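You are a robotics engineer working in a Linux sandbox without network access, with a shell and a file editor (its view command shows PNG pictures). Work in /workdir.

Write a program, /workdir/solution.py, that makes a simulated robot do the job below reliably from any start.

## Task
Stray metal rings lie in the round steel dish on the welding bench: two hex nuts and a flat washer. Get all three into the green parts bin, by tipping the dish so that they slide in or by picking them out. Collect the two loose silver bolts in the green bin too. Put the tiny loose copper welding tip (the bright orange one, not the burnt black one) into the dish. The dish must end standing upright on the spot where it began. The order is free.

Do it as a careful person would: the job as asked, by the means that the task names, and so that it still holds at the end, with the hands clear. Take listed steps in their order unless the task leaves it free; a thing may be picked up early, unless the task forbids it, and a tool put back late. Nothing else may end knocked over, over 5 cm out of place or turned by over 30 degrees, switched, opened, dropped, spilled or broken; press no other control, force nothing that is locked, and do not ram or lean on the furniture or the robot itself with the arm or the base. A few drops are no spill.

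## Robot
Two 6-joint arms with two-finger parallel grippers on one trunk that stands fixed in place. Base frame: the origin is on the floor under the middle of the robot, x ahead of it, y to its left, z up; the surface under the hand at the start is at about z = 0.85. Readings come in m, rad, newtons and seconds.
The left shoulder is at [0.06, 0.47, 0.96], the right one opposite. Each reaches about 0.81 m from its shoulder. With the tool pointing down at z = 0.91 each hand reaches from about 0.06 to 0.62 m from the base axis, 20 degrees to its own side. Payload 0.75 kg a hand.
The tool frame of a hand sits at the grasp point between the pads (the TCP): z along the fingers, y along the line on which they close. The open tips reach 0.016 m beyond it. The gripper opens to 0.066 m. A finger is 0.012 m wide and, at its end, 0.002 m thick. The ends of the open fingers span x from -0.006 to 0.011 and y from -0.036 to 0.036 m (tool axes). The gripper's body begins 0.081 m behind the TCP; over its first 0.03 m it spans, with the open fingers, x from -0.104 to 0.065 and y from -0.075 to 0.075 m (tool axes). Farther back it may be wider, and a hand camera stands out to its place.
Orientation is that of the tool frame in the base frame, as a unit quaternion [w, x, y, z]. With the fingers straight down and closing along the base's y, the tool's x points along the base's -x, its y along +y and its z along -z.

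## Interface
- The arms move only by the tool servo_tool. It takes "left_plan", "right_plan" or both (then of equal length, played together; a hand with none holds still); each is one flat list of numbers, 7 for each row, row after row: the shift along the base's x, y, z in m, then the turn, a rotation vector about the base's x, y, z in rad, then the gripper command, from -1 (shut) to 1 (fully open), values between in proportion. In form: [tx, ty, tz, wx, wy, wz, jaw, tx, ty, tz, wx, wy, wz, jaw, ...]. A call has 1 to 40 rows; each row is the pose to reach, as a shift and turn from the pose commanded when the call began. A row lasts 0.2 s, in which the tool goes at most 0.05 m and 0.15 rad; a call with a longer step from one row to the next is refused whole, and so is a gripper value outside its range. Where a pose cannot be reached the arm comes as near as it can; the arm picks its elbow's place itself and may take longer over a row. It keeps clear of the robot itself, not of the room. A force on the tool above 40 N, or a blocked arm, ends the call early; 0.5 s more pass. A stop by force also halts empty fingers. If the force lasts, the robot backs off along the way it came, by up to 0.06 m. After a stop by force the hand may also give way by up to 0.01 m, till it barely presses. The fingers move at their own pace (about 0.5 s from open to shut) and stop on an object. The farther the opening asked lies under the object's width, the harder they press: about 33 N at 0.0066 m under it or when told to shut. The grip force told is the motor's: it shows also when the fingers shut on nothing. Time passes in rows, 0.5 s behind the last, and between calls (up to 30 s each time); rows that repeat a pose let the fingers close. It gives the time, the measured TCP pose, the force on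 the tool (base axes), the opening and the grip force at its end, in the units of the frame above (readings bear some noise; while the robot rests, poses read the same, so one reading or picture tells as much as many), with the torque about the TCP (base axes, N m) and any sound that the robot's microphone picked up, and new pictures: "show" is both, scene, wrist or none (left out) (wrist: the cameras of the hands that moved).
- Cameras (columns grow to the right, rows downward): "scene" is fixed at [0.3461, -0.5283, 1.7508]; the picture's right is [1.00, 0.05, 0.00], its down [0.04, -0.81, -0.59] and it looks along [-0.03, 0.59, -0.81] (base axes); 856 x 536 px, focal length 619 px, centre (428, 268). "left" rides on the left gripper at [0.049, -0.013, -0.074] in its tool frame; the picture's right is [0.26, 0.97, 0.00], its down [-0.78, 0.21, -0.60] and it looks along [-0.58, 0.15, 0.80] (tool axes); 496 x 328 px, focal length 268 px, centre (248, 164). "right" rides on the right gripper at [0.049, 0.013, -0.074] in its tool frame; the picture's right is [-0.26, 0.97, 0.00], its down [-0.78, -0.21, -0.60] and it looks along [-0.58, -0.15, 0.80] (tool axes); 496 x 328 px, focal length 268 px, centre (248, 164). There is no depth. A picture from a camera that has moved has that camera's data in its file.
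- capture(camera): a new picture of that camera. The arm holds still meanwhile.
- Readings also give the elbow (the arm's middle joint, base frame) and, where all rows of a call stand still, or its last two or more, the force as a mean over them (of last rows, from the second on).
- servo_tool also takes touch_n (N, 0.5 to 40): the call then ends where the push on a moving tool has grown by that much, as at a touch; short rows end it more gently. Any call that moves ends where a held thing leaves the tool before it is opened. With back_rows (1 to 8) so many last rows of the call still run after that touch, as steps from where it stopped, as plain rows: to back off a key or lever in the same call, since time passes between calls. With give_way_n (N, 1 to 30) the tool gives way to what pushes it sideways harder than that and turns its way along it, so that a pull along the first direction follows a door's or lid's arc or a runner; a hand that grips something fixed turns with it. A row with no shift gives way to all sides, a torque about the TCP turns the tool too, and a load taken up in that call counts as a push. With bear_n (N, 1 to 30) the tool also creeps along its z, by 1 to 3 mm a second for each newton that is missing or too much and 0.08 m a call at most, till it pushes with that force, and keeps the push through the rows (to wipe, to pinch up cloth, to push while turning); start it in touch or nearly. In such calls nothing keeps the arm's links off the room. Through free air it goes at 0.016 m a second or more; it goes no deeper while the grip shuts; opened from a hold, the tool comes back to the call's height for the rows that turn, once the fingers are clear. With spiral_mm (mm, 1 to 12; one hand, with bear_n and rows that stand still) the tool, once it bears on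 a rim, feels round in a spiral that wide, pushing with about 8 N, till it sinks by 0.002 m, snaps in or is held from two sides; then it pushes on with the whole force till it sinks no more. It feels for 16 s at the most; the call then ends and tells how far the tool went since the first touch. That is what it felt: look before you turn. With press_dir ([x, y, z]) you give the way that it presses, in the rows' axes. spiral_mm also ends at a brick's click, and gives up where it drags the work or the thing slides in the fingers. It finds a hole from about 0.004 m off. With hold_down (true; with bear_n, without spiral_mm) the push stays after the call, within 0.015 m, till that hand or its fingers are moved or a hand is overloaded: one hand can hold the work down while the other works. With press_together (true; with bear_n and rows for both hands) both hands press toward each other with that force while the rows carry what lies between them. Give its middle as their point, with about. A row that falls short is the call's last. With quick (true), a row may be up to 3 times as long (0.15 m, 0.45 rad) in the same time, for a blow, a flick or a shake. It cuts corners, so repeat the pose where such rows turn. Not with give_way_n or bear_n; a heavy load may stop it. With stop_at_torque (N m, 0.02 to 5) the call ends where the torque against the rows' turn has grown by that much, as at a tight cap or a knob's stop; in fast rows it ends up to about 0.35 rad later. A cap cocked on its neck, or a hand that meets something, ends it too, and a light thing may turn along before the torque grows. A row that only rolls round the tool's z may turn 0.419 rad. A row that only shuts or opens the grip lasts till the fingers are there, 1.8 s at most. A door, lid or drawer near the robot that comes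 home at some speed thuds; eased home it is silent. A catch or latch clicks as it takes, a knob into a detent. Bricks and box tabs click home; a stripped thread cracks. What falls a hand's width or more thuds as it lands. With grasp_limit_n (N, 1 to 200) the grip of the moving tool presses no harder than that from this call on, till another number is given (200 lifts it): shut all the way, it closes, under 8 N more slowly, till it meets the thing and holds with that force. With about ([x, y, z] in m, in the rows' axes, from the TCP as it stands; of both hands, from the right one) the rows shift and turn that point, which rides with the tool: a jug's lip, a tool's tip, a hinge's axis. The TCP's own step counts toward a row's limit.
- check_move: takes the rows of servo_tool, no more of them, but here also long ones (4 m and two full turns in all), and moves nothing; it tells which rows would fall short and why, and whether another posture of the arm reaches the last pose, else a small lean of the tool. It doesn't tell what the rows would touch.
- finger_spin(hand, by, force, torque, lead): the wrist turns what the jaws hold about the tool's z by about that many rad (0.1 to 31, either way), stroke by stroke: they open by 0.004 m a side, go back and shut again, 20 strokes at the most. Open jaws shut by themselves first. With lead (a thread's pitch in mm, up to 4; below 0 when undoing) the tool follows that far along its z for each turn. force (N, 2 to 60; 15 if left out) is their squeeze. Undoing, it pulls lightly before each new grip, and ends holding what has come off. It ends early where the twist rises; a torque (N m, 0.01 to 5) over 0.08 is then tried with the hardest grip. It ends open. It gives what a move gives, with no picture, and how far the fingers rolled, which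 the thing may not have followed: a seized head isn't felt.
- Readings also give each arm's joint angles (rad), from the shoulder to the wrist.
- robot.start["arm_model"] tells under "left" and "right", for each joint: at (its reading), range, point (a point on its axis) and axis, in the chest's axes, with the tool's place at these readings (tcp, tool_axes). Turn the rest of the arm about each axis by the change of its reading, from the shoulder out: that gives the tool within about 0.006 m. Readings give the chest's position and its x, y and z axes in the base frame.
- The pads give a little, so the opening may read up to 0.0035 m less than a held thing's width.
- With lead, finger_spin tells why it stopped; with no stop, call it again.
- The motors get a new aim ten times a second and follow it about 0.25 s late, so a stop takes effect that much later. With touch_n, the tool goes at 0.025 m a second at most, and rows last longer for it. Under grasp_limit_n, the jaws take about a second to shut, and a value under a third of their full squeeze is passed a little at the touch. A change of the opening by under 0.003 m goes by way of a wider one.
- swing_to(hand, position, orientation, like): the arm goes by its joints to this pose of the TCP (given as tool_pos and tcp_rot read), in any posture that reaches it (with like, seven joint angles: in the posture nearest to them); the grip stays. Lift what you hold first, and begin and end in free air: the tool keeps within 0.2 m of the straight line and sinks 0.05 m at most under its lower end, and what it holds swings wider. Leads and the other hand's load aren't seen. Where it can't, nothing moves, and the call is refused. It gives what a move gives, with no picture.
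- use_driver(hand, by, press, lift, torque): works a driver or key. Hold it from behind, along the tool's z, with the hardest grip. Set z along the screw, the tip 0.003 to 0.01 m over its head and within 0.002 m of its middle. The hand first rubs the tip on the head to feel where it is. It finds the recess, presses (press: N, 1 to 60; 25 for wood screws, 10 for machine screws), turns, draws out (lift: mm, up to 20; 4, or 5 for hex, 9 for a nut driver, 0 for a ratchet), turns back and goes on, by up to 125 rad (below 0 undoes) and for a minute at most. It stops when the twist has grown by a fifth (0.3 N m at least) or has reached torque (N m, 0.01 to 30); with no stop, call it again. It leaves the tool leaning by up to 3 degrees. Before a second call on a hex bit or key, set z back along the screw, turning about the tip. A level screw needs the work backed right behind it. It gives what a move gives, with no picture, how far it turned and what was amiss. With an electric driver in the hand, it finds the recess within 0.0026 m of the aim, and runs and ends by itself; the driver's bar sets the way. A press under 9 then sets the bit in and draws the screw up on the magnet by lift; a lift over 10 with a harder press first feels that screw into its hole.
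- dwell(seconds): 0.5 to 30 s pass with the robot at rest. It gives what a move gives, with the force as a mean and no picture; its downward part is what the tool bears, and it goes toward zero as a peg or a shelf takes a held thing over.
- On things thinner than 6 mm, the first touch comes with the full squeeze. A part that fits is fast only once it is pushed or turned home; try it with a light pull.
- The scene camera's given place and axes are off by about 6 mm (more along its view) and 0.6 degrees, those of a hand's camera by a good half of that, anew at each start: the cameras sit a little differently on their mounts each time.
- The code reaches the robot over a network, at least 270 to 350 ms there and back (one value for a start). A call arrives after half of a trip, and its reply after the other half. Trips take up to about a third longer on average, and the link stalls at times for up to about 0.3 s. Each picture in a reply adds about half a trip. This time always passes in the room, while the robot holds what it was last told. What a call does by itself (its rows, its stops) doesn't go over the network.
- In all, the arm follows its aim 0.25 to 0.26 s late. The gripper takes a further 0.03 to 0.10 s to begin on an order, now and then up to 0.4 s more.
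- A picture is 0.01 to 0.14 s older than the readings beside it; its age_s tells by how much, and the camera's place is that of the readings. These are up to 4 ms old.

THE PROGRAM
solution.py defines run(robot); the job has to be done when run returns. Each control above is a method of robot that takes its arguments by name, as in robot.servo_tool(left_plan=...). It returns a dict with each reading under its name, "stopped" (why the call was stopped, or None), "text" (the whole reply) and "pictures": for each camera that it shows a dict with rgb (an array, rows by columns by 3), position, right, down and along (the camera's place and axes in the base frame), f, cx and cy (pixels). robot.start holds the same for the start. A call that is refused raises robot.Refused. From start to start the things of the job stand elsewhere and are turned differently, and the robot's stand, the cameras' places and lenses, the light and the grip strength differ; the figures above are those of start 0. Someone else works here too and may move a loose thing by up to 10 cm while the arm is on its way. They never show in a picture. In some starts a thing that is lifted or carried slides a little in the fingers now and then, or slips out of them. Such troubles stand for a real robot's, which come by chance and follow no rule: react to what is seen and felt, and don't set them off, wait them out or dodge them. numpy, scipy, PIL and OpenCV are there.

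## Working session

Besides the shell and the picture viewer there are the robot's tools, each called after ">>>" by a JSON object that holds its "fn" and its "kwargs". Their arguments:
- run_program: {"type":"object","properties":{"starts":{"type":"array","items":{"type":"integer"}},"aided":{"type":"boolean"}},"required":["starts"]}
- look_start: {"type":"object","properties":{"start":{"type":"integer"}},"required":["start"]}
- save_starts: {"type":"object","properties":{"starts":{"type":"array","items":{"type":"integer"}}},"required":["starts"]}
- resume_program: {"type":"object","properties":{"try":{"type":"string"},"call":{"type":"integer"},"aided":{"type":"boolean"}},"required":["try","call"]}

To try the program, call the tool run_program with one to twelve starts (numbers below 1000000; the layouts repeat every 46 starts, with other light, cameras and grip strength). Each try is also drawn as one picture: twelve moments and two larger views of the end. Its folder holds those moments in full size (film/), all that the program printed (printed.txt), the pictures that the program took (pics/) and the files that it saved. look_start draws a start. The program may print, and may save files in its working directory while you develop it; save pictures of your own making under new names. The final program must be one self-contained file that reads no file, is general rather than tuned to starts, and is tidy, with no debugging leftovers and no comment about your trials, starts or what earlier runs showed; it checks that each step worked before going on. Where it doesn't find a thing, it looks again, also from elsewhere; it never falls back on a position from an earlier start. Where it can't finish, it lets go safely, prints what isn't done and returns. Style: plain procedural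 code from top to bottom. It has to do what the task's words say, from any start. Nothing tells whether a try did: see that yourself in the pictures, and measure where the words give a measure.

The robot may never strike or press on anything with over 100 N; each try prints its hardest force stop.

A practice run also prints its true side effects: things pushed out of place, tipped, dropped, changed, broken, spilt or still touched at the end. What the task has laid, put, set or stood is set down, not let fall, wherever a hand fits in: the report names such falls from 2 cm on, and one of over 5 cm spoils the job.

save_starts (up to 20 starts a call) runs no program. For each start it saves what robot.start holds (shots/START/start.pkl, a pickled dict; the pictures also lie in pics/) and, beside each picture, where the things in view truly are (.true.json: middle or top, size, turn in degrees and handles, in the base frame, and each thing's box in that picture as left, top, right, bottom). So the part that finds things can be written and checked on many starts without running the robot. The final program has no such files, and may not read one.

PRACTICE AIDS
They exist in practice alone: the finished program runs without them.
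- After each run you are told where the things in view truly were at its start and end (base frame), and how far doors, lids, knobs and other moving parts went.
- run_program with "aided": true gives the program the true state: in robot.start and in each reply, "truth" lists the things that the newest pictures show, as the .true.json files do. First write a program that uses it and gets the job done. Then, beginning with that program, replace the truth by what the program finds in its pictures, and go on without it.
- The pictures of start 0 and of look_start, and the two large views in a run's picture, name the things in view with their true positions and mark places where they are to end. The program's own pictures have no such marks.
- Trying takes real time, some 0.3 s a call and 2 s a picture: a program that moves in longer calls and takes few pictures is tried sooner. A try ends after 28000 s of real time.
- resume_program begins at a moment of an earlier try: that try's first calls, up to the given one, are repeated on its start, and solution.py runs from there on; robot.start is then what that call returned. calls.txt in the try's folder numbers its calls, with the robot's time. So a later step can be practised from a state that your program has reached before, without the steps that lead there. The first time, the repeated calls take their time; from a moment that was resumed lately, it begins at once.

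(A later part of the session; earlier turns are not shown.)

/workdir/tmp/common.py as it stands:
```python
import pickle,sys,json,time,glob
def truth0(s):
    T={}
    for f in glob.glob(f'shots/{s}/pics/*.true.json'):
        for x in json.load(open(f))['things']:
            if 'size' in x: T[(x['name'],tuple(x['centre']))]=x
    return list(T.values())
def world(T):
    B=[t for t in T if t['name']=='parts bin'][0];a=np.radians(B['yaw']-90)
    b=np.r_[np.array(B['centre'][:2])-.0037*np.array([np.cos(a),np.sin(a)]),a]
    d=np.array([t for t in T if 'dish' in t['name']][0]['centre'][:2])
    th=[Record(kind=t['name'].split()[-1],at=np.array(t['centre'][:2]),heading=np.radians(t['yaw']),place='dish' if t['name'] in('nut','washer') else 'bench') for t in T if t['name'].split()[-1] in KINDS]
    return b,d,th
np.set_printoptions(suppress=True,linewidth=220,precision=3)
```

>>> {"fn": "run_program", "kwargs": {"starts": [13,15,16,17,18,19,20,21,22,23,24,25], "aided": true}}

```text
start 13: the program ran to its end; ended at 788 s after 354 calls; force stops 0; side effects: none; picture: runs/013_start13/film.png
truly, at the start (base frame, m): washer middle [0.316, -0.18, 0.865], turned -90.0 degrees; parts bin middle [0.344, 0.01, 0.912], turned 63.0 degrees; nut middle [0.34, -0.22, 0.868], turned -90.0 degrees; nut middle [0.292, -0.22, 0.868], turned -90.0 degrees; bolt middle [0.328, 0.185, 0.859], turned 131.0 degrees; bolt middle [0.381, 0.294, 0.859], turned 155.0 degrees; new contact tip middle [0.553, -0.22, 0.853], turned 37.0 degrees; steel parts dish middle [0.316, -0.2, 0.871], turned -90.0 degrees; vice handle middle [0.217, 0.83, 0.928], turned to 0.0 degrees (shut 0.0, open 8640.0); vice jaw middle [0.391, 0.83, 0.912], slid to 0.0 (shut 0.0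, open 0.096)
truly, at the end (base frame, m): washer middle [0.38, 0.044, 0.855], turned 59.0 degrees; parts bin middle [0.344, 0.01, 0.912], turned 63.0 degrees; nut middle [0.418, 0.024, 0.858], turned -62.0 degrees; bolt middle [0.316, -0.01, 0.863], turned 59.0 degrees; new contact tip middle [0.326, -0.186, 0.867], turned -37.0 degrees; steel parts dish middle [0.319, -0.196, 0.871], turned -89.0 degrees; vice handle middle [0.217, 0.83, 0.928], turned to 0.0 degrees (shut 0.0, open 8640.0); vice jaw middle [0.391, 0.83, 0.912], slid to 0.0 (shut 0.0, open 0.096)
truly, parts that move: vice handle turns from 0 (shut) to 8640 (open) degrees: 0 at the start, 0 to 0 on the way, 0 at the end; vice jaw slides from 0 (shut) to 96 (open) mm: 0 at the start, 0 to 0 on the way, 0 at the end; torch trigger slides from 0 (shut) to 4 (open) mm: -0 at the start, -0 to -0 on the way, -0 at the end
Trying again: the bolt is not seen where it was

start 15: the program ran to its end; ended at 964 s after 443 calls; force stops 0; side effects: none; picture: runs/013_start15/film.png
truly, at the start (base frame, m): washer middle [0.42, -0.085, 0.865], turned -90.0 degrees; parts bin middle [0.408, 0.097, 0.912], turned 71.0 degrees; nut middle [0.444, -0.125, 0.868], turned -90.0 degrees; nut middle [0.396, -0.125, 0.868], turned -90.0 degrees; bolt middle [0.393, 0.296, 0.859], turned 107.0 degrees; bolt middle [0.417, 0.447, 0.859], turned 24.0 degrees; new contact tip middle [0.572, -0.028, 0.853], turned 122.0 degrees; steel parts dish middle [0.42, -0.105, 0.871], turned -90.0 degrees
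truly, at the end (base frame, m): washer middle [0.424, 0.063, 0.855], turned -8.0 degrees; parts bin middle [0.408, 0.097, 0.912], turned 71.0 degrees; nut middle [0.4, 0.08, 0.858], turned -109.0 degrees; nut middle [0.429, 0.106, 0.858], turned 8.0 degrees; bolt middle [0.376, 0.091, 0.863], turned -113.0 degrees; bolt middle [0.416, 0.086, 0.867], turned 68.0 degrees; new contact tip middle [0.419, -0.109, 0.867], turned 36.0 degrees; steel parts dish middle [0.42, -0.109, 0.871], turned -88.0 degrees; vice handle middle [0.267, 0.88, 0.928], turned to 0.0 degrees (shut 0.0, open 8640.0)
truly, parts that move: vice handle turns from 0 (shut) to 8640 (open) degrees: 0 at the start, 0 to 0 on the way, 0 at the end; vice jaw slides from 0 (shut) to 96 (open) mm: 0 at the start, 0 to 0 on the way, 0 at the end
Trying again: the fingers missed the washer
Trying again: the fingers missed the washer

start 16: the program ran to its end; ended at 622 s after 291 calls; force stops 0; side effects: none; picture: runs/013_start16/film.png
truly, at the start (base frame, m): washer middle [0.37, -0.044, 0.865], turned -90.0 degrees; parts bin middle [0.39, 0.136, 0.912], turned -90.0 degrees; nut middle [0.394, -0.084, 0.868], turned -90.0 degrees; nut middle [0.346, -0.084, 0.868], turned -90.0 degrees; bolt middle [0.325, 0.256, 0.859], turned -103.0 degrees; bolt middle [0.373, 0.511, 0.859], turned -132.0 degrees; new contact tip middle [0.478, -0.165, 0.853], turned -11.0 degrees; steel parts dish middle [0.37, -0.064, 0.871], turned -90.0 degrees
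truly, at the end (base frame, m): washer middle [0.385, 0.107, 0.855], turned -142.0 degrees; parts bin middle [0.391, 0.136, 0.912], turned -90.0 degrees; nut middle [0.366, 0.124, 0.858], turned -114.0 degrees; nut middle [0.396, 0.156, 0.858], turned 67.0 degrees; bolt middle [0.382, 0.112, 0.862], turned -86.0 degrees; bolt middle [0.343, 0.12, 0.863], turned -92.0 degrees; new contact tip middle [0.376, -0.062, 0.867], turned -33.0 degrees; steel parts dish middle [0.37, -0.064, 0.871], turned -90.0 degrees; vice handle middle [0.217, 0.83, 0.928], turned to 0.0 degrees (shut 0.0, open 8640.0); vice jaw middle [0.391, 0.83, 0.912], slid to 0.0 (shut 0.0, open 0.096)
truly, parts that move: vice handle turns from 0 (shut) to 8640 (open) degrees: 0 at the start, 0 to 0 on the way, 0 at the end; vice jaw slides from 0 (shut) to 96 (open) mm: 0 at the start, 0 to 0 on the way, 0 at the end

start 17: the program ran to its end; ended at 737 s after 343 calls; force stops 1, the hardest at 40 N; side effects: none; picture: runs/013_start17/film.png
truly, at the start (base frame, m): washer middle [0.37, -0.146, 0.865], turned -90.0 degrees; parts bin middle [0.321, 0.033, 0.912], turned -103.0 degrees; nut middle [0.394, -0.186, 0.868], turned -90.0 degrees; nut middle [0.346, -0.186, 0.868], turned -90.0 degrees; bolt middle [0.331, 0.242, 0.859], turned -104.0 degrees; bolt middle [0.565, 0.334, 0.859], turned -96.0 degrees; new contact tip middle [0.479, -0.139, 0.853], turned 33.0 degrees; steel parts dish middle [0.37, -0.166, 0.871], turned -90.0 degrees
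truly, at the end (base frame, m): washer middle [0.274, 0.073, 0.855], turned 67.0 degrees; parts bin middle [0.321, 0.033, 0.912], turned -103.0 degrees; nut middle [0.32, 0.07, 0.858], turned 17.0 degrees; nut middle [0.35, 0.049, 0.858], turned -32.0 degrees; bolt middle [0.265, 0.025, 0.862], turned -99.0 degrees; bolt middle [0.316, 0.011, 0.863], turned 76.0 degrees; new contact tip middle [0.366, -0.168, 0.867], turned 31.0 degrees; steel parts dish middle [0.369, -0.165, 0.871], turned -89.0 degrees; vice handle middle [0.217, 0.83, 0.928], turned to 0.0 degrees (shut 0.0, open 8640.0); vice jaw middle [0.392, 0.83, 0.912], slid to 0.0 (shut 0.0, open 0.096)
truly, parts that move: vice handle turns from 0 (shut) to 8640 (open) degrees: 0 at the start, 0 to 0 on the way, 0 at the end; vice jaw slides from 0 (shut) to 96 (open) mm: 0 at the start, 0 to 0 on the way, 0 at the end; turntable speed dial turns from 0 (shut) to 180 (open) degrees: 90 at the start, 90 to 90 on the way, 90 at the end; turntable switch turns from 0 (shut) to 90 (open) degrees: -0 at the start, -0 to -0 on the way, -0 at the end
Carrying was broken off: stopped in row 9 (left hand): the held thing left the tool; the commanded pose is now the measured one

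start 18: the program ran to its end; ended at 601 s after 272 calls; force stops 0; side effects: none; picture: runs/013_start18/film.png
truly, at the start (base frame, m): washer middle [0.37, -0.259, 0.865], turned -90.0 degrees; parts bin middle [0.362, -0.011, 0.912], turned 75.0 degrees; nut middle [0.394, -0.299, 0.868], turned -90.0 degrees; nut middle [0.346, -0.299, 0.868], turned -90.0 degrees; bolt middle [0.318, 0.249, 0.859], turned -150.0 degrees; bolt middle [0.439, 0.306, 0.859], turned -119.0 degrees; new contact tip middle [0.556, -0.227, 0.853], turned -147.0 degrees; steel parts dish middle [0.37, -0.279, 0.871], turned -90.0 degrees; vice handle middle [0.217, 0.63, 0.928], turned to 0.0 degrees (shut 0.0, open 8640.0); vice jaw middle [0.392, 0.63, 0.912], slid to 0.0 (shut 0.0, open 0.096)
truly, at the end (base frame, m): parts bin middle [0.362, -0.011, 0.912], turned 75.0 degrees; nut middle [0.387, -0.001, 0.861], turned 148.0 degrees; bolt middle [0.331, -0.005, 0.862], turned 69.0 degrees; bolt middle [0.353, -0.033, 0.863], turned 73.0 degrees; new contact tip middle [0.373, -0.28, 0.867], turned 136.0 degrees; steel parts dish middle [0.375, -0.277, 0.871], turned -90.0 degrees; vice handle middle [0.217, 0.63, 0.928], turned to 0.0 degrees (shut 0.0, open 8640.0); vice jaw middle [0.392, 0.63, 0.912], slid to 0.0 (shut 0.0, open 0.096)
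truly, parts that move: vice handle turns from 0 (shut) to 8640 (open) degrees: 0 at the start, 0 to 0 on the way, 0 at the end; vice jaw slides from 0 (shut) to 96 (open) mm: 0 at the start, 0 to 0 on the way, 0 at the end

start 19: the program ran to its end; ended at 3196 s after 1445 calls; force stops 5, the hardest at 41 N; side effects: none; picture: runs/013_start19/film.png
truly, at the start (base frame, m): washer middle [0.508, -0.18, 0.865], turned -90.0 degrees; parts bin middle [0.539, -0.015, 0.912], turned 101.0 degrees; nut middle [0.532, -0.22, 0.868], turned -90.0 degrees; nut middle [0.484, -0.22, 0.868], turned -90.0 degrees; bolt middle [0.48, 0.226, 0.859], turned -78.0 degrees; bolt middle [0.625, 0.151, 0.859], turned 111.0 degrees; new contact tip middle [0.667, -0.269, 0.853], turned -174.0 degrees; steel parts dish middle [0.508, -0.2, 0.871], turned -90.0 degrees
truly, at the end (base frame, m): washer middle [0.597, 0.039, 0.855], turned -114.0 degrees; parts bin middle [0.539, -0.015, 0.912], turned 101.0 degrees; nut middle [0.575, 0.045, 0.858], turned -175.0 degrees; nut middle [0.594, 0.039, 0.861], turned -42.0 degrees; bolt middle [0.313, 0.298, 0.856], turned -104.0 degrees; bolt middle [0.374, -0.288, 0.859], turned 179.0 degrees; new contact tip middle [0.51, -0.201, 0.867], turned 147.0 degrees; steel parts dish middle [0.51, -0.197, 0.871], turned -90.0 degrees
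truly, parts that move: torch trigger slides from 0 (shut) to 4 (open) mm: -0 at the start, -0 to -0 on the way, -0 at the end; vice jaw slides from 0 (shut) to 96 (open) mm: 0 at the start, 0 to 0 on the way, 0 at the end; vice handle turns from 0 (shut) to 8640 (open) degrees: 0 at the start, 0 to 0 on the way, 0 at the end
Carrying was broken off: stopped in row 3 (right hand): the held thing left the tool; the commanded pose is now the measured one
Trying again: the bolt is not seen where it was
  return _methods._mean(a, axis=axis, dtype=dtype,
  ret = ret.dtype.type(ret / rcount)
Trying again: the bolt is not seen where it was
Trying again: the bolt is not seen where it was
Not done: 2 bolt not known to be in the bin.

start 20: the program ran to its end; ended at 688 s after 323 calls; force stops 0; side effects: none; picture: runs/013_start20/film.png
truly, at the start (base frame, m): washer middle [0.42, -0.008, 0.865], turned -90.0 degrees; parts bin middle [0.423, 0.218, 0.912], turned -2.0 degrees; nut middle [0.444, -0.048, 0.868], turned -90.0 degrees; nut middle [0.396, -0.048, 0.868], turned -90.0 degrees; bolt middle [0.431, 0.413, 0.859], turned -74.0 degrees; bolt middle [0.561, 0.318, 0.859], turned -87.0 degrees; new contact tip middle [0.619, 0.083, 0.853], turned 172.0 degrees; steel parts dish middle [0.42, -0.028, 0.871], turned -90.0 degrees
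truly, at the end (base frame, m): washer middle [0.439, 0.216, 0.855], turned 171.0 degrees; parts bin middle [0.423, 0.218, 0.912], turned -2.0 degrees; nut middle [0.393, 0.242, 0.858], turned 142.0 degrees; nut middle [0.407, 0.203, 0.858], turned 155.0 degrees; bolt middle [0.42, 0.141, 0.862], turned 175.0 degrees; bolt middle [0.442, 0.225, 0.864], turned 177.0 degrees; new contact tip middle [0.421, -0.028, 0.867], turned 144.0 degrees; steel parts dish middle [0.42, -0.029, 0.871], turned -90.0 degrees
truly, parts that move: vice handle turns from 0 (shut) to 8640 (open) degrees: 0 at the start, 0 to 0 on the way, 0 at the end; turntable speed dial turns from 0 (shut) to 180 (open) degrees: 90 at the start, 90 to 90 on the way, 90 at the end
Trying again: the bolt is not seen where it was

start 21: the program ran to its end; ended at 667 s after 324 calls; force stops 0; side effects: none; picture: runs/013_start21/film.png
truly, at the start (base frame, m): washer middle [0.37, -0.065, 0.865], turned -90.0 degrees; parts bin middle [0.348, 0.184, 0.912], turned -105.0 degrees; nut middle [0.394, -0.105, 0.868], turned -90.0 degrees; nut middle [0.346, -0.105, 0.868], turned -90.0 degrees; bolt middle [0.355, 0.326, 0.859], turned -41.0 degrees; bolt middle [0.311, 0.403, 0.859], turned 180.0 degrees; new contact tip middle [0.486, 0.037, 0.853], turned -50.0 degrees; steel parts dish middle [0.37, -0.085, 0.871], turned -90.0 degrees
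truly, at the end (base frame, m): washer middle [0.335, 0.166, 0.855], turned 52.0 degrees; parts bin middle [0.348, 0.184, 0.912], turned -105.0 degrees; nut middle [0.339, 0.141, 0.858], turned -134.0 degrees; nut middle [0.355, 0.2, 0.858], turned 55.0 degrees; bolt middle [0.32, 0.193, 0.861], turned -102.0 degrees; bolt middle [0.29, 0.19, 0.863], turned -109.0 degrees; new contact tip middle [0.374, -0.073, 0.867], turned -128.0 degrees; steel parts dish middle [0.37, -0.086, 0.871], turned -91.0 degrees
truly, parts that move: vice handle turns from 0 (shut) to 8640 (open) degrees: 0 at the start, 0 to 0 on the way, 0 at the end; vice jaw slides from 0 (shut) to 96 (open) mm: 0 at the start, 0 to 0 on the way, 0 at the end
Trying again: the fingers missed the washer

start 22: the program ran to its end; ended at 967 s after 457 calls; force stops 0; side effects: none; picture: runs/013_start22/film.png
truly, at the start (base frame, m): washer middle [0.542, -0.23, 0.865], turned -90.0 degrees; parts bin middle [0.527, -0.077, 0.912], turned 89.0 degrees; nut middle [0.566, -0.27, 0.868], turned -90.0 degrees; nut middle [0.518, -0.27, 0.868], turned -90.0 degrees; bolt middle [0.405, 0.059, 0.859], turned -70.0 degrees; bolt middle [0.586, 0.087, 0.859], turned 74.0 degrees; new contact tip middle [0.663, -0.294, 0.853], turned 100.0 degrees; steel parts dish middle [0.542, -0.25, 0.871], turned -90.0 degrees; vice handle middle [0.217, 0.78, 0.928], turned to 0.0 degrees (shut 0.0, open 8640.0); vice jaw middle [0.392, 0.78, 0.912], slid to 0.0 (shut 0.0, open 0.096)
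truly, at the end (base frame, m): washer middle [0.543, -0.031, 0.855], turned 97.0 degrees; parts bin middle [0.527, -0.077, 0.912], turned 89.0 degrees; nut middle [0.584, -0.041, 0.858], turned -154.0 degrees; nut middle [0.563, -0.101, 0.858], turned -72.0 degrees; bolt middle [0.57, -0.055, 0.863], turned -93.0 degrees; bolt middle [0.556, -0.057, 0.861], turned 90.0 degrees; new contact tip middle [0.538, -0.25, 0.867], turned 62.0 degrees; steel parts dish middle [0.543, -0.247, 0.871], turned -88.0 degrees; vice handle middle [0.217, 0.78, 0.928], turned to 0.0 degrees (shut 0.0, open 8640.0); vice jaw middle [0.392, 0.78, 0.912], slid to 0.0 (shut 0.0, open 0.096)
truly, parts that move: vice handle turns from 0 (shut) to 8640 (open) degrees: 0 at the start, 0 to 0 on the way, 0 at the end; vice jaw slides from 0 (shut) to 96 (open) mm: 0 at the start, 0 to 0 on the way, 0 at the end
Trying again: the nut is not seen where it was
Carrying was broken off: stopped in row 10 (left hand): the held thing left the tool; the commanded pose is now the measured one
Carrying was broken off: stopped in row 10 (right hand): the held thing left the tool; the commanded pose is now the measured one

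start 23: the program ran to its end; ended at 604 s after 296 calls; force stops 0; side effects: none; picture: runs/013_start23/film.png
truly, at the start (base frame, m): washer middle [0.37, -0.226, 0.865], turned -90.0 degrees; parts bin middle [0.364, -0.056, 0.912], turned -80.0 degrees; nut middle [0.394, -0.266, 0.868], turned -90.0 degrees; nut middle [0.346, -0.266, 0.868], turned -90.0 degrees; bolt middle [0.328, 0.079, 0.859], turned -23.0 degrees; bolt middle [0.379, 0.178, 0.859], turned -64.0 degrees; new contact tip middle [0.615, -0.176, 0.853], turned 85.0 degrees; steel parts dish middle [0.37, -0.246, 0.871], turned -90.0 degrees
truly, at the end (base frame, m): washer middle [0.373, -0.075, 0.855], turned -75.0 degrees; parts bin middle [0.364, -0.056, 0.912], turned -80.0 degrees; nut middle [0.362, -0.084, 0.86], turned 50.0 degrees; nut middle [0.371, -0.037, 0.858], turned -24.0 degrees; bolt middle [0.326, -0.097, 0.863], turned -101.0 degrees; bolt middle [0.364, -0.096, 0.869], turned 107.0 degrees; new contact tip middle [0.376, -0.248, 0.867], turned 44.0 degrees; steel parts dish middle [0.372, -0.242, 0.871], turned -89.0 degrees
truly, parts that move: torch trigger slides from 0 (shut) to 4 (open) mm: -0 at the start, -0 to -0 on the way, -0 at the end

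start 24: the program ran to its end; ended at 941 s after 418 calls; force stops 0; side effects: none; picture: runs/013_start24/film.png
truly, at the start (base frame, m): washer middle [0.413, -0.18, 0.865], turned -90.0 degrees; parts bin middle [0.39, 0.074, 0.912], turned 75.0 degrees; nut middle [0.437, -0.22, 0.868], turned -90.0 degrees; nut middle [0.389, -0.22, 0.868], turned -90.0 degrees; bolt middle [0.454, 0.234, 0.859], turned 85.0 degrees; bolt middle [0.609, 0.247, 0.859], turned -86.0 degrees; new contact tip middle [0.616, -0.089, 0.853], turned -9.0 degrees; steel parts dish middle [0.413, -0.2, 0.871], turned -90.0 degrees; vice jaw middle [0.392, 0.83, 0.912], slid to 0.0 (shut 0.0, open 0.096)
truly, at the end (base frame, m): washer middle [0.42, 0.077, 0.855], turned -29.0 degrees; parts bin middle [0.39, 0.074, 0.912], turned 75.0 degrees; nut middle [0.4, 0.021, 0.858], turned 16.0 degrees; nut middle [0.379, 0.051, 0.858], turned -58.0 degrees; bolt middle [0.454, 0.234, 0.859], turned 85.0 degrees; bolt middle [0.4, 0.062, 0.861], turned 79.0 degrees; new contact tip middle [0.409, -0.193, 0.867], turned -60.0 degrees; steel parts dish middle [0.413, -0.203, 0.871], turned -90.0 degrees
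truly, parts that move: vice jaw slides from 0 (shut) to 96 (open) mm: 0 at the start, 0 to 0 on the way, 0 at the end; vice handle turns from 0 (shut) to 8640 (open) degrees: 0 at the start, 0 to 0 on the way, 0 at the end; torch trigger slides from 0 (shut) to 4 (open) mm: -0 at the start, -0 to -0 on the way, -0 at the end; turntable speed dial turns from 0 (shut) to 180 (open) degrees: 90 at the start, 90 to 90 on the way, 90 at the end
Trying again: the fingers missed the washer
  return _methods._mean(a, axis=axis, dtype=dtype,
  ret = ret.dtype.type(ret / rcount)

start 25: the program ran to its end; ended at 907 s after 415 calls; force stops 0; side effects: none; picture: runs/013_start25/film.png
truly, at the start (base frame, m): washer middle [0.42, -0.16, 0.865], turned -90.0 degrees; parts bin middle [0.507, 0.057, 0.912], turned -116.0 degrees; nut middle [0.444, -0.2, 0.868], turned -90.0 degrees; nut middle [0.396, -0.2, 0.868], turned -90.0 degrees; bolt middle [0.417, 0.352, 0.859], turned -56.0 degrees; bolt middle [0.352, 0.242, 0.859], turned 160.0 degrees; new contact tip middle [0.604, -0.188, 0.853], turned -172.0 degrees; steel parts dish middle [0.42, -0.18, 0.871], turned -90.0 degrees
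truly, at the end (base frame, m): parts bin middle [0.507, 0.057, 0.912], turned -116.0 degrees; nut middle [0.479, 0.084, 0.858], turned 122.0 degrees; bolt middle [0.527, 0.06, 0.862], turned -117.0 degrees; bolt middle [0.462, 0.11, 0.86], turned -114.0 degrees; new contact tip middle [0.425, -0.188, 0.867], turned -164.0 degrees; steel parts dish middle [0.42, -0.18, 0.871], turned -90.0 degrees; vice handle middle [0.267, 0.88, 0.928], turned to 0.0 degrees (shut 0.0, open 8640.0)
truly, parts that move: vice handle turns from 0 (shut) to 8640 (open) degrees: 0 at the start, 0 to 0 on the way, 0 at the end; torch trigger slides from 0 (shut) to 4 (open) mm: -0 at the start, -0 to -0 on the way, -0 at the end
Carrying was broken off: stopped in row 8 (left hand): the held thing left the tool; the commanded pose is now the measured one
```

```bash
cd /workdir; python tmp/rep.py 'runs/013*'; grep HOME runs/013*/notes.txt
```

```text
== runs/013_start13 calls 355 views 24 plans 7 miss [1.3 2.1 2.8] binchk min 102 worst [154   0] ['[0.99, 2.11]']
  108    truth dish moved [3. 4. 0.] to [ 0.319 -0.196  0.871]
  269 SETBACK the bolt is not seen where it was
== runs/013_start15 calls 444 views 21 plans 10 miss [1.8 3.5 5.3] binchk min 143 worst [177   0] ['[0.86, 1.96]']
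  53 PLAN washer [ 0.424 -0.0885] left [-26. -33. 3.] 0.0 0.038 0.23 bin [0.4111 0.0659] [-110. -13. 4.] 0.004 0.04
  75 SETBACK the fingers missed the washer | TOUCH 0.012 [ 1. -2.3 -3.5] 3.8 rot [ 0.3 -0.4 -0.2] GAP washer 0.0
  75    truth dish moved [ 0. -4.  0.] to [ 0.42  -0.109  0.871]
  90 PLAN washer [ 0.4595 -0.1105] left [156. 43. 2.] 0.0 0.038 0.31 bin [0.4209 0.085 ] [-109. 5. 1.] 0.007 0.1
  112 SETBACK the fingers missed the washer | TOUCH 0.012 [ 1.7 -2. 2.8] 10.7 rot [-0.4 0.6 -0.3] GAP washer 0.0
== runs/013_start16 calls 292 views 17 plans 6 miss [1.3 2.  3.4] binchk min 168 worst [196   2] ['[0.82, 1.94]']
== runs/013_start17 calls 344 views 21 plans 7 miss [1.1 2.  3.9] binchk min 79 worst [136   0] ['[0.86, 1.96]']
  211 SETBACK stopped in row 9 (left hand): the held thing left the tool; the commanded pose is now the measured one
  241 !! servo_tool stopped in row 1 (left hand): the force on the tool passed its limit at 40 N (the read
== runs/013_start18 calls 273 views 17 plans 6 miss [1.2 2.  3.5] binchk min 189 worst [190   0] ['[0.78, 2.14]']
  66    truth dish moved [4. 0. 0.] to [ 0.374 -0.279  0.871]
  148    truth nut moved [ -11.  297. -160.] to [ 0.387 -0.001  0.861]
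== runs/013_start19 calls 1446 views 54 plans 34 miss [1.3 2.8 4.9] binchk min 162 worst [213   0] ['[0.83, 1.62]']
  50 PLAN washer [ 0.5 -0.1795] right [120. -2. -0.] 0.0 0.038 0.05 bin [0.5843 0.0375] [ 89. -28. -37.] 0.022 0.43
  89 PLAN nut [ 0.5265 -0.218 ] right [138. -0. -1.] 0.0 0.033 0.05 bin [0.5703 0.0352] [ 99. -22. -36.] 0.021 0.44
  107    truth dish moved [2. 2. 0.] to [ 0.51  -0.198  0.871]
  128 PLAN nut [ 0.479 -0.2185] right [33. 10. 0.] 0.0 0.033 0.07 bin [0.5708 0.0266] [ 94. -21. -34.] 0.019 0.37
  267 !! servo_tool stopped in row 1 (right hand): the force on the tool passed its limit at 40 N (the rea
  754 SETBACK stopped in row 3 (right hand): the held thing left the tool; the commanded pose is now the measured one
  866 !! servo_tool stopped in row 1 (right hand): the force on the tool passed its limit at 41 N (the rea
  905 !! servo_tool stopped in row 1 (right hand): the force on the tool passed its limit at 40 N (the rea
  1192 SETBACK the bolt is not seen where it was
  1260 !! servo_tool stopped in row 1 (right hand): the force on the tool passed its limit at 40 N (the rea
  1291    truth bolt moved [ 18. -47.   0.] to [ 0.324 -0.265  0.859]
  1294 SETBACK the bolt is not seen where it was
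  1351 SETBACK the bolt is not seen where it was
  1418 !! servo_tool stopped in row 1 (right hand): the force on the tool passed its limit at 40 N (the rea
== runs/013_start20 calls 324 views 18 plans 7 miss [1.6 2.9 5.7] binchk min 96 worst [96  0] ['[0.97, 1.95]']
  221    truth bolt moved [40. 32.  0.] to [0.601 0.35  0.859]
  224 SETBACK the bolt is not seen where it was
== runs/013_start21 calls 325 views 17 plans 7 miss [1.6 3.  5.9] binchk min 193 worst [221   0] ['[0.99, 1.76]']
  56 PLAN washer [ 0.3815 -0.057 ] left [-82. -14. 1.] 0.0 0.038 0.08 bin [0.3295 0.1596] [-103. -14. -1.] 0.0 0.03
  76 SETBACK the fingers missed the washer | TOUCH 0.012 [ 0.5 -0.3 -5.6] 5.4 rot [-0.2 0.1 -0. ] GAP washer 0.0
== runs/013_start22 calls 458 views 21 plans 11 miss [1.7 3.8 6.7] binchk min 186 worst [230   0] ['[0.83, 1.78]']
  110    truth dish moved [2. 2. 0.] to [ 0.544 -0.248  0.871]
  140    truth nut moved [46. 37.  0.] to [ 0.564 -0.233  0.868]
  141 SETBACK the nut is not seen where it was
  291 SETBACK stopped in row 10 (left hand): the held thing left the tool; the commanded pose is now the measured one
  366 SETBACK stopped in row 10 (right hand): the held thing left the tool; the commanded pose is now the measured one
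  378 PLAN bolt [ 0.3051 -0.0394] right [179. 2. -0.] -0.0 0.038 0.1 bin [ 0.5623 -0.0548] [ 86. -8. -24.] 0.016 0.32
== runs/013_start23 calls 297 views 17 plans 6 miss [1.8 3.1 4.8] binchk min 181 worst [220   0] ['[0.91, 1.84]']
  150    truth dish moved [2. 4. 0.] to [ 0.372 -0.242  0.871]
== runs/013_start24 calls 419 views 22 plans 9 miss [1.6 3.5 5.3] binchk min 70 worst [143   2] ['[0.81, 1.96]']
  64    truth dish moved [ 0. -3.  0.] to [ 0.413 -0.203  0.871]
  87 PLAN washer [ 0.3068 -0.0791] left [-16. -18. 2.] 0.0 0.038 0.09 bin [0.3839 0.0403] [-105. -14. -1.] 0.001 0.05
  106 SETBACK the fingers missed the washer | TOUCH 0.012 [ 0.6 -0.8 -5.7] 2.7 rot [-0.1 0. 0.1] GAP washer 0.0
  306    truth nut moved [ -15.   24. -178.] to [0.38  0.051 0.858]
== runs/013_start25 calls 416 views 20 plans 10 miss [1.6 3.2 6.5] binchk min 62 worst [216   0] ['[0.8, 1.79]']
  289 SETBACK stopped in row 8 (left hand): the held thing left the tool; the commanded pose is now the measured one
runs/013_start13/notes.txt:[352] HOME [ 0.3175 -0.203 ] [ 0.3235 -0.197 ]
runs/013_start15/notes.txt:[441] HOME [ 0.421  -0.1115] [ 0.4255 -0.113 ]
runs/013_start16/notes.txt:[289] HOME [ 0.3715 -0.0635] [ 0.376  -0.0635]
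runs/013_start17/notes.txt:[340] HOME [ 0.3685 -0.161 ] [ 0.373 -0.161]
runs/013_start18/notes.txt:[270] HOME [ 0.364 -0.287] [ 0.3715 -0.2855]
runs/013_start19/notes.txt:[1442] HOME [ 0.4975 -0.1985] [ 0.505 -0.197]
runs/013_start20/notes.txt:[321] HOME [ 0.4285 -0.023 ] [ 0.424 -0.029]
runs/013_start21/notes.txt:[322] HOME [ 0.382 -0.077] [ 0.3775 -0.086 ]
runs/013_start22/notes.txt:[454] HOME [ 0.541 -0.254] [ 0.5455 -0.248 ]
runs/013_start23/notes.txt:[293] HOME [ 0.367 -0.248] [ 0.376  -0.2465]
runs/013_start24/notes.txt:[416] HOME [ 0.4165 -0.2135] [ 0.415 -0.209]
runs/013_start25/notes.txt:[413] HOME [ 0.4255 -0.176 ] [ 0.4255 -0.176 ]
```

```bash
cd /workdir; grep PLAN runs/013_start19/notes.txt | sed 's/  */ /g' | cut -c1-200; echo; grep "PLAN\|SEEN\|VIEW\|GAP\|SETB" runs/013_start24/notes.txt | sed 's/  */ /g' | cut -c1-260
```

```text
[50] PLAN washer [ 0.5 -0.1795] right [120. -2. -0.] 0.0 0.038 0.05 bin [0.5843 0.0375] [ 89. -28. -37.] 0.022 0.43
[89] PLAN nut [ 0.5265 -0.218 ] right [138. -0. -1.] 0.0 0.033 0.05 bin [0.5703 0.0352] [ 99. -22. -36.] 0.021 0.44
[128] PLAN nut [ 0.479 -0.2185] right [33. 10. 0.] 0.0 0.033 0.07 bin [0.5708 0.0266] [ 94. -21. -34.] 0.019 0.37
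[170] PLAN bolt [0.6218 0.1443] left [-62. -24. 2.] 0.001 0.038 0.12 bench [ 0.3 -0.002] [-66. -24. 1.] 0.0 0.01
[213] PLAN bolt [ 0.2941 -0.0001] right [-66. 0. 0.] 0.0 0.038 0.04 bench [ 0.3003 -0.3 ] [-51. 0. 0.] 0.0 0.02
[254] PLAN bolt [ 0.2966 -0.2989] right [130. 2. -0.] -0.0 0.038 0.08 bench [ 0.3667 -0.3 ] [107. 2. -0.] 0.0 0.08
[288] PLAN bolt [ 0.362 -0.3003] right [-72. 6. 0.] 0.0 0.038 0.17 bench [ 0.3301 -0.3 ] [105. -0. -38.] 0.007 0.12
[326] PLAN bolt [0.4792 0.2243] left [101. 1. -0.] -0.0 0.038 0.09 bench [ 0.3137 -0.0451] [159. 0. -2.] 0.0 0.07
[369] PLAN bolt [ 0.341 -0.3058] right [106. -16. -0.] 0.001 0.038 0.23 bench [ 0.3673 -0.2246] [ 10. -29. 34.] 0.007 0.15
[410] PLAN bolt [ 0.3716 -0.2286] right [-175. -13. 0.] -0.0 0.038 0.25 bench [ 0.3 -0.2611] [-27. -23. 32.] 0.007 0.16
[456] PLAN bolt [ 0.3159 -0.047 ] left [-18. -7. 1.] 0.001 0.038 0.15 bench [ 0.3043 -0.0327] [49. -7. 2.] 0.0 0.13
[495] PLAN bolt [ 0.3116 -0.2622] right [-34. -16. 0.] -0.0 0.038 0.28 bench [ 0.3016 -0.1057] [-83. -21. 15.] 0.004 0.21
[533] PLAN bolt [ 0.3035 -0.1042] right [-93. 7. 0.] -0.0 0.038 0.29 bench [0.3 0.0398] [-180. 9. 8.] 0.002 0.19
[576] PLAN tip [ 0.6622 -0.266 ] right [-175. 16. -1.] -0.001 0.034 0.07 dish [ 0.5065 -0.1996] [145. 11. -11.] 0.002 0.05
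[626] PLAN bolt [0.3041 0.037 ] left [ 1. -7. -0.] -0.0 0.038 0.01 bench [ 0.3 -0.0081] [-80. -7. 0.] 0.0 0.0
[735] PLAN bolt [ 0.3022 -0.0106] right [-74. -4. 0.] -0.0 0.038 0.1 bench [ 0.3188 -0.3 ] [107. -4. 0.] 0.0 0.07
[766] PLAN bolt [ 0.2958 -0.0022] left [129. 9. -1.] 0.003 0.038 0.16 bench [ 0.3029 -0.11 ] [67. 12. -8.] 0.002 0.14
[813] PLAN bolt [ 0.3019 -0.1169] right [-111. 4. 0.] -0.0 0.038 0.15 bench [ 0.3 -0.3] [-80. 4. 1.] 0.0 0.13
[852] PLAN bolt [ 0.2966 -0.2932] right [103. -15. -1.] -0.0 0.038 0.19 bench [ 0.3432 -0.3 ] [106. -22. -26.] 0.006 0.15
[888] PLAN bolt [ 0.3538 -0.3052] right [-68. -11. 1.] -0.0 0.038 0.27 bench [ 0.3673 -0.2956] [ 83. -15. -41.] 0.008 0.18
[928] PLAN bolt [ 0.3697 -0.297 ] right [86. 8. -0.] 0.0 0.038 0.31 bench [ 0.314 -0.141] [-48. 18. 42.] 0.008 0.2
[968] PLAN bolt [ 0.2996 -0.0359] left [-128. 1. 0.] -0.0 0.038 0.2 bench [ 0.3098 -0.0064] [-108. -21. 46.] 0.009 0.18
[1009] PLAN bolt [ 0.3095 -0.006 ] left [ 62. -10. 0.] -0.0 0.038 0.24 bench [ 0.3 -0.0193] [-144. -20. 44.] 0.008 0.19
[1052] PLAN bolt [ 0.3051 -0.0196] left [-156. -9. -1.] -0.0 0.038 0.3 bench [0.3 0.0026] [-139. -6. 35.] 0.007 0.24
[1104] PLAN bolt [ 0.3174 -0.1433] right [-49. -1. -0.] -0.0 0.038 0.05 bench [ 0.4004 -0.3 ] [-88. -1. 0.] 0.0 0.04
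[1142] PLAN bolt [ 0.4014 -0.2969] right [95. -6. 0.] -0.0 0.038 0.08 bench [ 0.3675 -0.3 ] [154. -6. -0.] 0.0 0.07
[1181] PLAN bolt [ 0.3667 -0.3003] right [160. 11. -0.] 0.0 0.038 0.19 bench [ 0.3228 -0.0627] [155. 13. 7.] 0.002 0.12
[1202] PLAN bolt [0.2953 0.003 ] right [45. 7. -1.] 0.001 0.038 0.11 bench [ 0.3061 -0.0024] [-170. 3. 19.] 0.004 0.11
[1243] PLAN bolt [ 0.3664 -0.2985] right [-20. -18. 1.] 0.0 0.038 0.22 bench [ 0.3 -0.2098] [117. -3. -43.] 0.007 0.14
[1284] PLAN bolt [ 0.3049 -0.2166] left [-67. -44. -1.] 0.006 0.038 0.29 bench [ 0.3 -0.1249] [-67. -44. 1.] 0.0 0.04
[1301] PLAN bolt [ 0.3094 -0.0016] left [-167. -4. -1.] 0.0 0.038 0.1 bench [ 0.3002 -0.0477] [47. -4. -0.] 0.0 0.07
[1342] PLAN bolt [ 0.3272 -0.2667] right [-75. 15. 1.] 0.0 0.038 0.27 bench [ 0.3193 -0.2553] [-52. 11. 42.] 0.007 0.16
[1361] PLAN bolt [ 0.2971 -0.0468] left [52. 2. -1.] 0.0 0.038 0.17 bench [0.3125 0.3 ] [78. 2. -1.] 0.0 0.07
[1400] PLAN bolt [ 0.3198 -0.2658] right [111. -21. -2.] 0.0 0.038 0.32 bench [ 0.3694 -0.287 ] [ 5. -32. 31.] 0.006 0.16

[6] VIEW left [0.3839 0.0822] 0.33 0.03
[9] VIEW left [0.3839 0.0822] 0.33 0.1
[13] VIEW left [0.3839 0.0822] 0.33 0.13
[18] VIEW left [0.3839 0.0822] 0.33 0.16
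[22] VIEW right [0.3839 0.0822] 0.33 0.04
[27] VIEW right [0.3839 0.0822] 0.33 0.09
[31] VIEW right [0.3839 0.0822] 0.33 0.17
[35] VIEW right [0.3839 0.0822] 0.33 0.21
[43] SEEN None dish [ 0.4225 -0.206 ] tip bench [ 0.625 -0.094] 0.79; bolt bench [0.62 0.244] 0.70
[43] SEEN left dish None 
[43] SEEN left dish None 
[43] SEEN left dish [ 0.4165 -0.1985] washer dish [ 0.415 -0.18 ] 0.84; nut dish [ 0.391 -0.219] 0.54; nut dish [ 0.438 -0.22 ] 0.51
[43] SEEN left dish [ 0.424 -0.1955] 
[43] SEEN right dish None 
[43] SEEN right dish None 
[43] SEEN right dish [ 0.4135 -0.2015] washer dish [ 0.415 -0.183] 0.92; nut dish [ 0.392 -0.223] 0.59; nut dish [ 0.439 -0.223] 0.55
[43] SEEN right dish None 
[43] VIEW right [ 0.4135 -0.2015] 0.2 0.17
[46] SEEN right dish [ 0.4165 -0.2135] washer dish [ 0.414 -0.194] 0.99; nut dish [ 0.437 -0.234] 0.69; nut dish [ 0.391 -0.232] 0.60
[46] VIEW right [ 0.414 -0.194] 0.2 0.0
[49] SEEN right dish [ 0.4165 -0.206 ] washer dish [ 0.414 -0.188] 0.87; nut dish [ 0.391 -0.227] 0.75; nut dish [ 0.438 -0.228] 0.71; tip bench [ 0.619 -0.099] 0.70
[49] PLAN washer [ 0.414 -0.1875] right [-180. -0. 0.] 0.0 0.038 0.05 bench [ 0.3047 -0.0846] [-52. 1. 0.] 0.0 0.12
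[52] SEEN right dish None washer dish [ 0.417 -0.187] 0.99; nut dish [ 0.393 -0.226] 0.38
[54] SEEN right dish None washer dish [ 0.417 -0.188] 0.95; nut dish [ 0.439 -0.227] 0.54
[64] GAP washer 0.023
[81] SEEN None dish [ 0.4225 -0.209 ] washer bench [ 0.31 -0.083] 0.84; tip bench [ 0.625 -0.094] 0.80; bolt bench [0.62 0.243] 0.70; nut dish [ 0.441 -0.223] 0.34
[81] VIEW left [ 0.3095 -0.0832] 0.2 0.03
[87] SEEN left dish [ 0.412 -0.1955] washer bench [ 0.307 -0.079] 0.96; nut dish [ 0.435 -0.216] 0.68; nut dish [ 0.389 -0.216] 0.52; tip bench [ 0.615 -0.091] 0.37
[87] PLAN washer [ 0.3068 -0.0791] left [-16. -18. 2.] 0.0 0.038 0.09 bin [0.3839 0.0403] [-105. -14. -1.] 0.001 0.05
[94] SEEN left dish None washer bench [ 0.303 -0.082] 0.94
[96] SEEN left dish None washer bench [ 0.303 -0.082] 0.90
[105] GAP washer 0.0
[106] SETBACK the fingers missed the washer
[106] VIEW left [ 0.3068 -0.0791] 0.2 0.15
[114] SEEN left dish None washer bench [ 0.312 -0.084] 1.03
[114] PLAN washer [ 0.3116 -0.0836] left [165. 16. -0.] 0.0 0.038 0.12 bin [0.4266 0.0733] [75. 3. -1.] 0.004 0.1
[121] SEEN left dish None washer bench [ 0.316 -0.084] 0.82
[123] SEEN left dish None washer bench [ 0.317 -0.084] 0.87
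[131] GAP washer 0.022
[149] SEEN None dish [ 0.4225 -0.209 ] tip bench [ 0.625 -0.094] 0.79; bolt bench [0.62 0.243] 0.70; washer bin [0.429 0.073] 0.67; nut dish [ 0.441 -0.223] 0.34
[149] VIEW right [ 0.3885 -0.2155] 0.2 0.03
[152] SEEN right dish [ 0.415 -0.2105] nut dish [ 0.389 -0.231] 0.74; tip bench [ 0.615 -0.102] 0.69; nut dish [ 0.436 -0.232] 0.68
[152] PLAN nut [ 0.389 -0.2305] right [-132. -1. -3.] 0.0 0.033 0.07 bench [ 0.3 -0.0829] [-179. 14. -5.] 0.002 0.12
[156] SEEN right dish None nut dish [ 0.392 -0.228] 0.93
[158] SEEN right dish None nut dish [ 0.392 -0.228] 0.94
[167] GAP nut 0.0175
[186] SEEN None dish [ 0.4225 -0.209 ] tip bench [ 0.625 -0.094] 0.80; bolt bench [0.62 0.244] 0.69; washer bin [0.429 0.073] 0.67; nut bench [ 0.301 -0.082] 0.62
[186] VIEW left [ 0.3012 -0.082 ] 0.2 0.03
[192] SEEN left dish [ 0.412 -0.1985] nut bench [ 0.298 -0.079] 0.72; nut dish [ 0.435 -0.219] 0.65
[192] PLAN nut [ 0.2979 -0.0791] left [165. 13. -1.] 0.0 0.033 0.07 bin [0.3901 0.0541] [-106. -3. -1.] 0.002 0.06
[199] SEEN left dish None nut bench [ 0.301 -0.081] 0.92
[201] SEEN left dish None nut bench [ 0.301 -0.081] 0.96
[212] GAP nut 0.017
[229] SEEN None dish [ 0.4225 -0.209 ] tip bench [ 0.625 -0.094] 0.79; bolt bench [0.62 0.243] 0.69; washer bin [0.429 0.073] 0.67; nut bin [0.389 0.048] 0.66; nut dish [ 0.442 -0.222] 0.34
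[229] VIEW right [ 0.442 -0.222] 0.2 0.03
[232] SEEN right dish [ 0.415 -0.212] nut dish [ 0.438 -0.232] 0.75; tip bench [ 0.617 -0.102] 0.71
[232] PLAN nut [ 0.4375 -0.2315] right [146. 0. -0.] 0.0 0.033 0.05 bench [ 0.3 -0.0832] [-16. 5. -0.] 0.001 0.11
[235] SEEN right dish None nut dish [ 0.439 -0.232] 0.73
[237] SEEN right dish None nut dish [ 0.44 -0.233] 0.75
[247] GAP nut 0.0155
[265] SEEN None dish [ 0.4225 -0.2075] tip bench [ 0.625 -0.094] 0.80; bolt bench [0.62 0.244] 0.71; washer bin [0.429 0.073] 0.67; nut bin [0.389 0.048] 0.66; nut bench [ 0.307 -0.083] 0.53
[265] VIEW left [ 0.3068 -0.0829] 0.2 0.03
[271] SEEN left dish [ 0.4135 -0.1985] nut bench [ 0.304 -0.08 ] 0.81; tip bench [ 0.611 -0.092] 0.58
[271] PLAN nut [ 0.3041 -0.0798] left [-15. -17. 2.] 0.0 0.033 0.09 bin [0.4079 0.0243] [-105. -18. 1.] 0.0 0.06
[278] SEEN left dish None nut bench [ 0.301 -0.081] 0.88
[280] SEEN left dish None nut bench [ 0.299 -0.082] 0.90
[290] GAP nut 0.0152
[306] SEEN None dish [ 0.4225 -0.2075] tip bench [ 0.625 -0.094] 0.80; bolt bench [0.62 0.244] 0.68; nut bin [0.409 0.019] 0.67; washer bin [0.429 0.073] 0.67; nut bin [0.389 0.048] 0.66
[306] VIEW left [0.6202 0.2439] 0.2 0.03
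[312] SEEN left dish None bolt bench [0.616 0.244] 0.82
[312] PLAN bolt [0.6157 0.2438] left [99. 12. -2.] 0.0 0.038 0.07 bin [0.4015 0.0589] [-108. 2. -7.] 0.007 0.1
[315] SEEN left dish None bolt bench [0.618 0.245] 0.40
[317] SEEN left dish None bolt bench [0.618 0.247] 0.51
[327] GAP bolt 0.0085
[345] SEEN None dish [ 0.4225 -0.2075] tip bench [ 0.625 -0.094] 0.79; nut bin [0.408 0.019] 0.69; washer bin [0.429 0.074] 0.67; nut bin [0.388 0.048] 0.58; bolt bin [0.408 0.042] 0.52
[345] VIEW left [0.3994 0.0712] 0.2 0.03
[351] SEEN left dish None washer bin [0.425 0.074] 0.97; nut bin [0.385 0.05 ] 0.86; bolt bin [0.403 0.049] 0.45
[351] VIEW right [0.3994 0.0712] 0.2 0.07
[360] SEEN right dish None washer bin [0.427 0.069] 1.05; bolt bin [0.405 0.046] 0.64
[360] VIEW right [0.3994 0.0712] 0.2 0.16
[368] SEEN right dish None washer bin [0.424 0.072] 0.96; nut bin [0.384 0.046] 0.90; nut bin [0.404 0.017] 0.49; bolt bin [0.4 0.062] 0.49; bolt bin [0.402 0.04 ] 0.44
[368] VIEW right [ 0.6252 -0.094 ] 0.2 0.01
[376] SEEN right dish None tip bench [ 0.619 -0.1 ] 0.94
[376] PLAN tip [ 0.6194 -0.1003] right [-179. 29. -2.] -0.0 0.034 0.16 dish [ 0.4136 -0.1986] [119. 29. -1.] 0.0 0.04
[384] SEEN right dish None tip bench [ 0.62 -0.101] 0.63
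[386] SEEN right dish None tip bench [ 0.62 -0.103] 0.45
[397] GAP tip 0.0065
[413] SEEN None dish [ 0.4225 -0.2075] washer bin [0.429 0.074] 0.67; nut bin [0.408 0.019] 0.66; tip dish [ 0.416 -0.196] 0.58; nut bin [0.388 0.048] 0.58; bolt bin [0.408 0.042] 0.53
[413] VIEW right [ 0.4135 -0.1985] 0.2 0.03
[416] SEEN right dish [ 0.415 -0.209] tip dish [ 0.409 -0.199] 0.93
```

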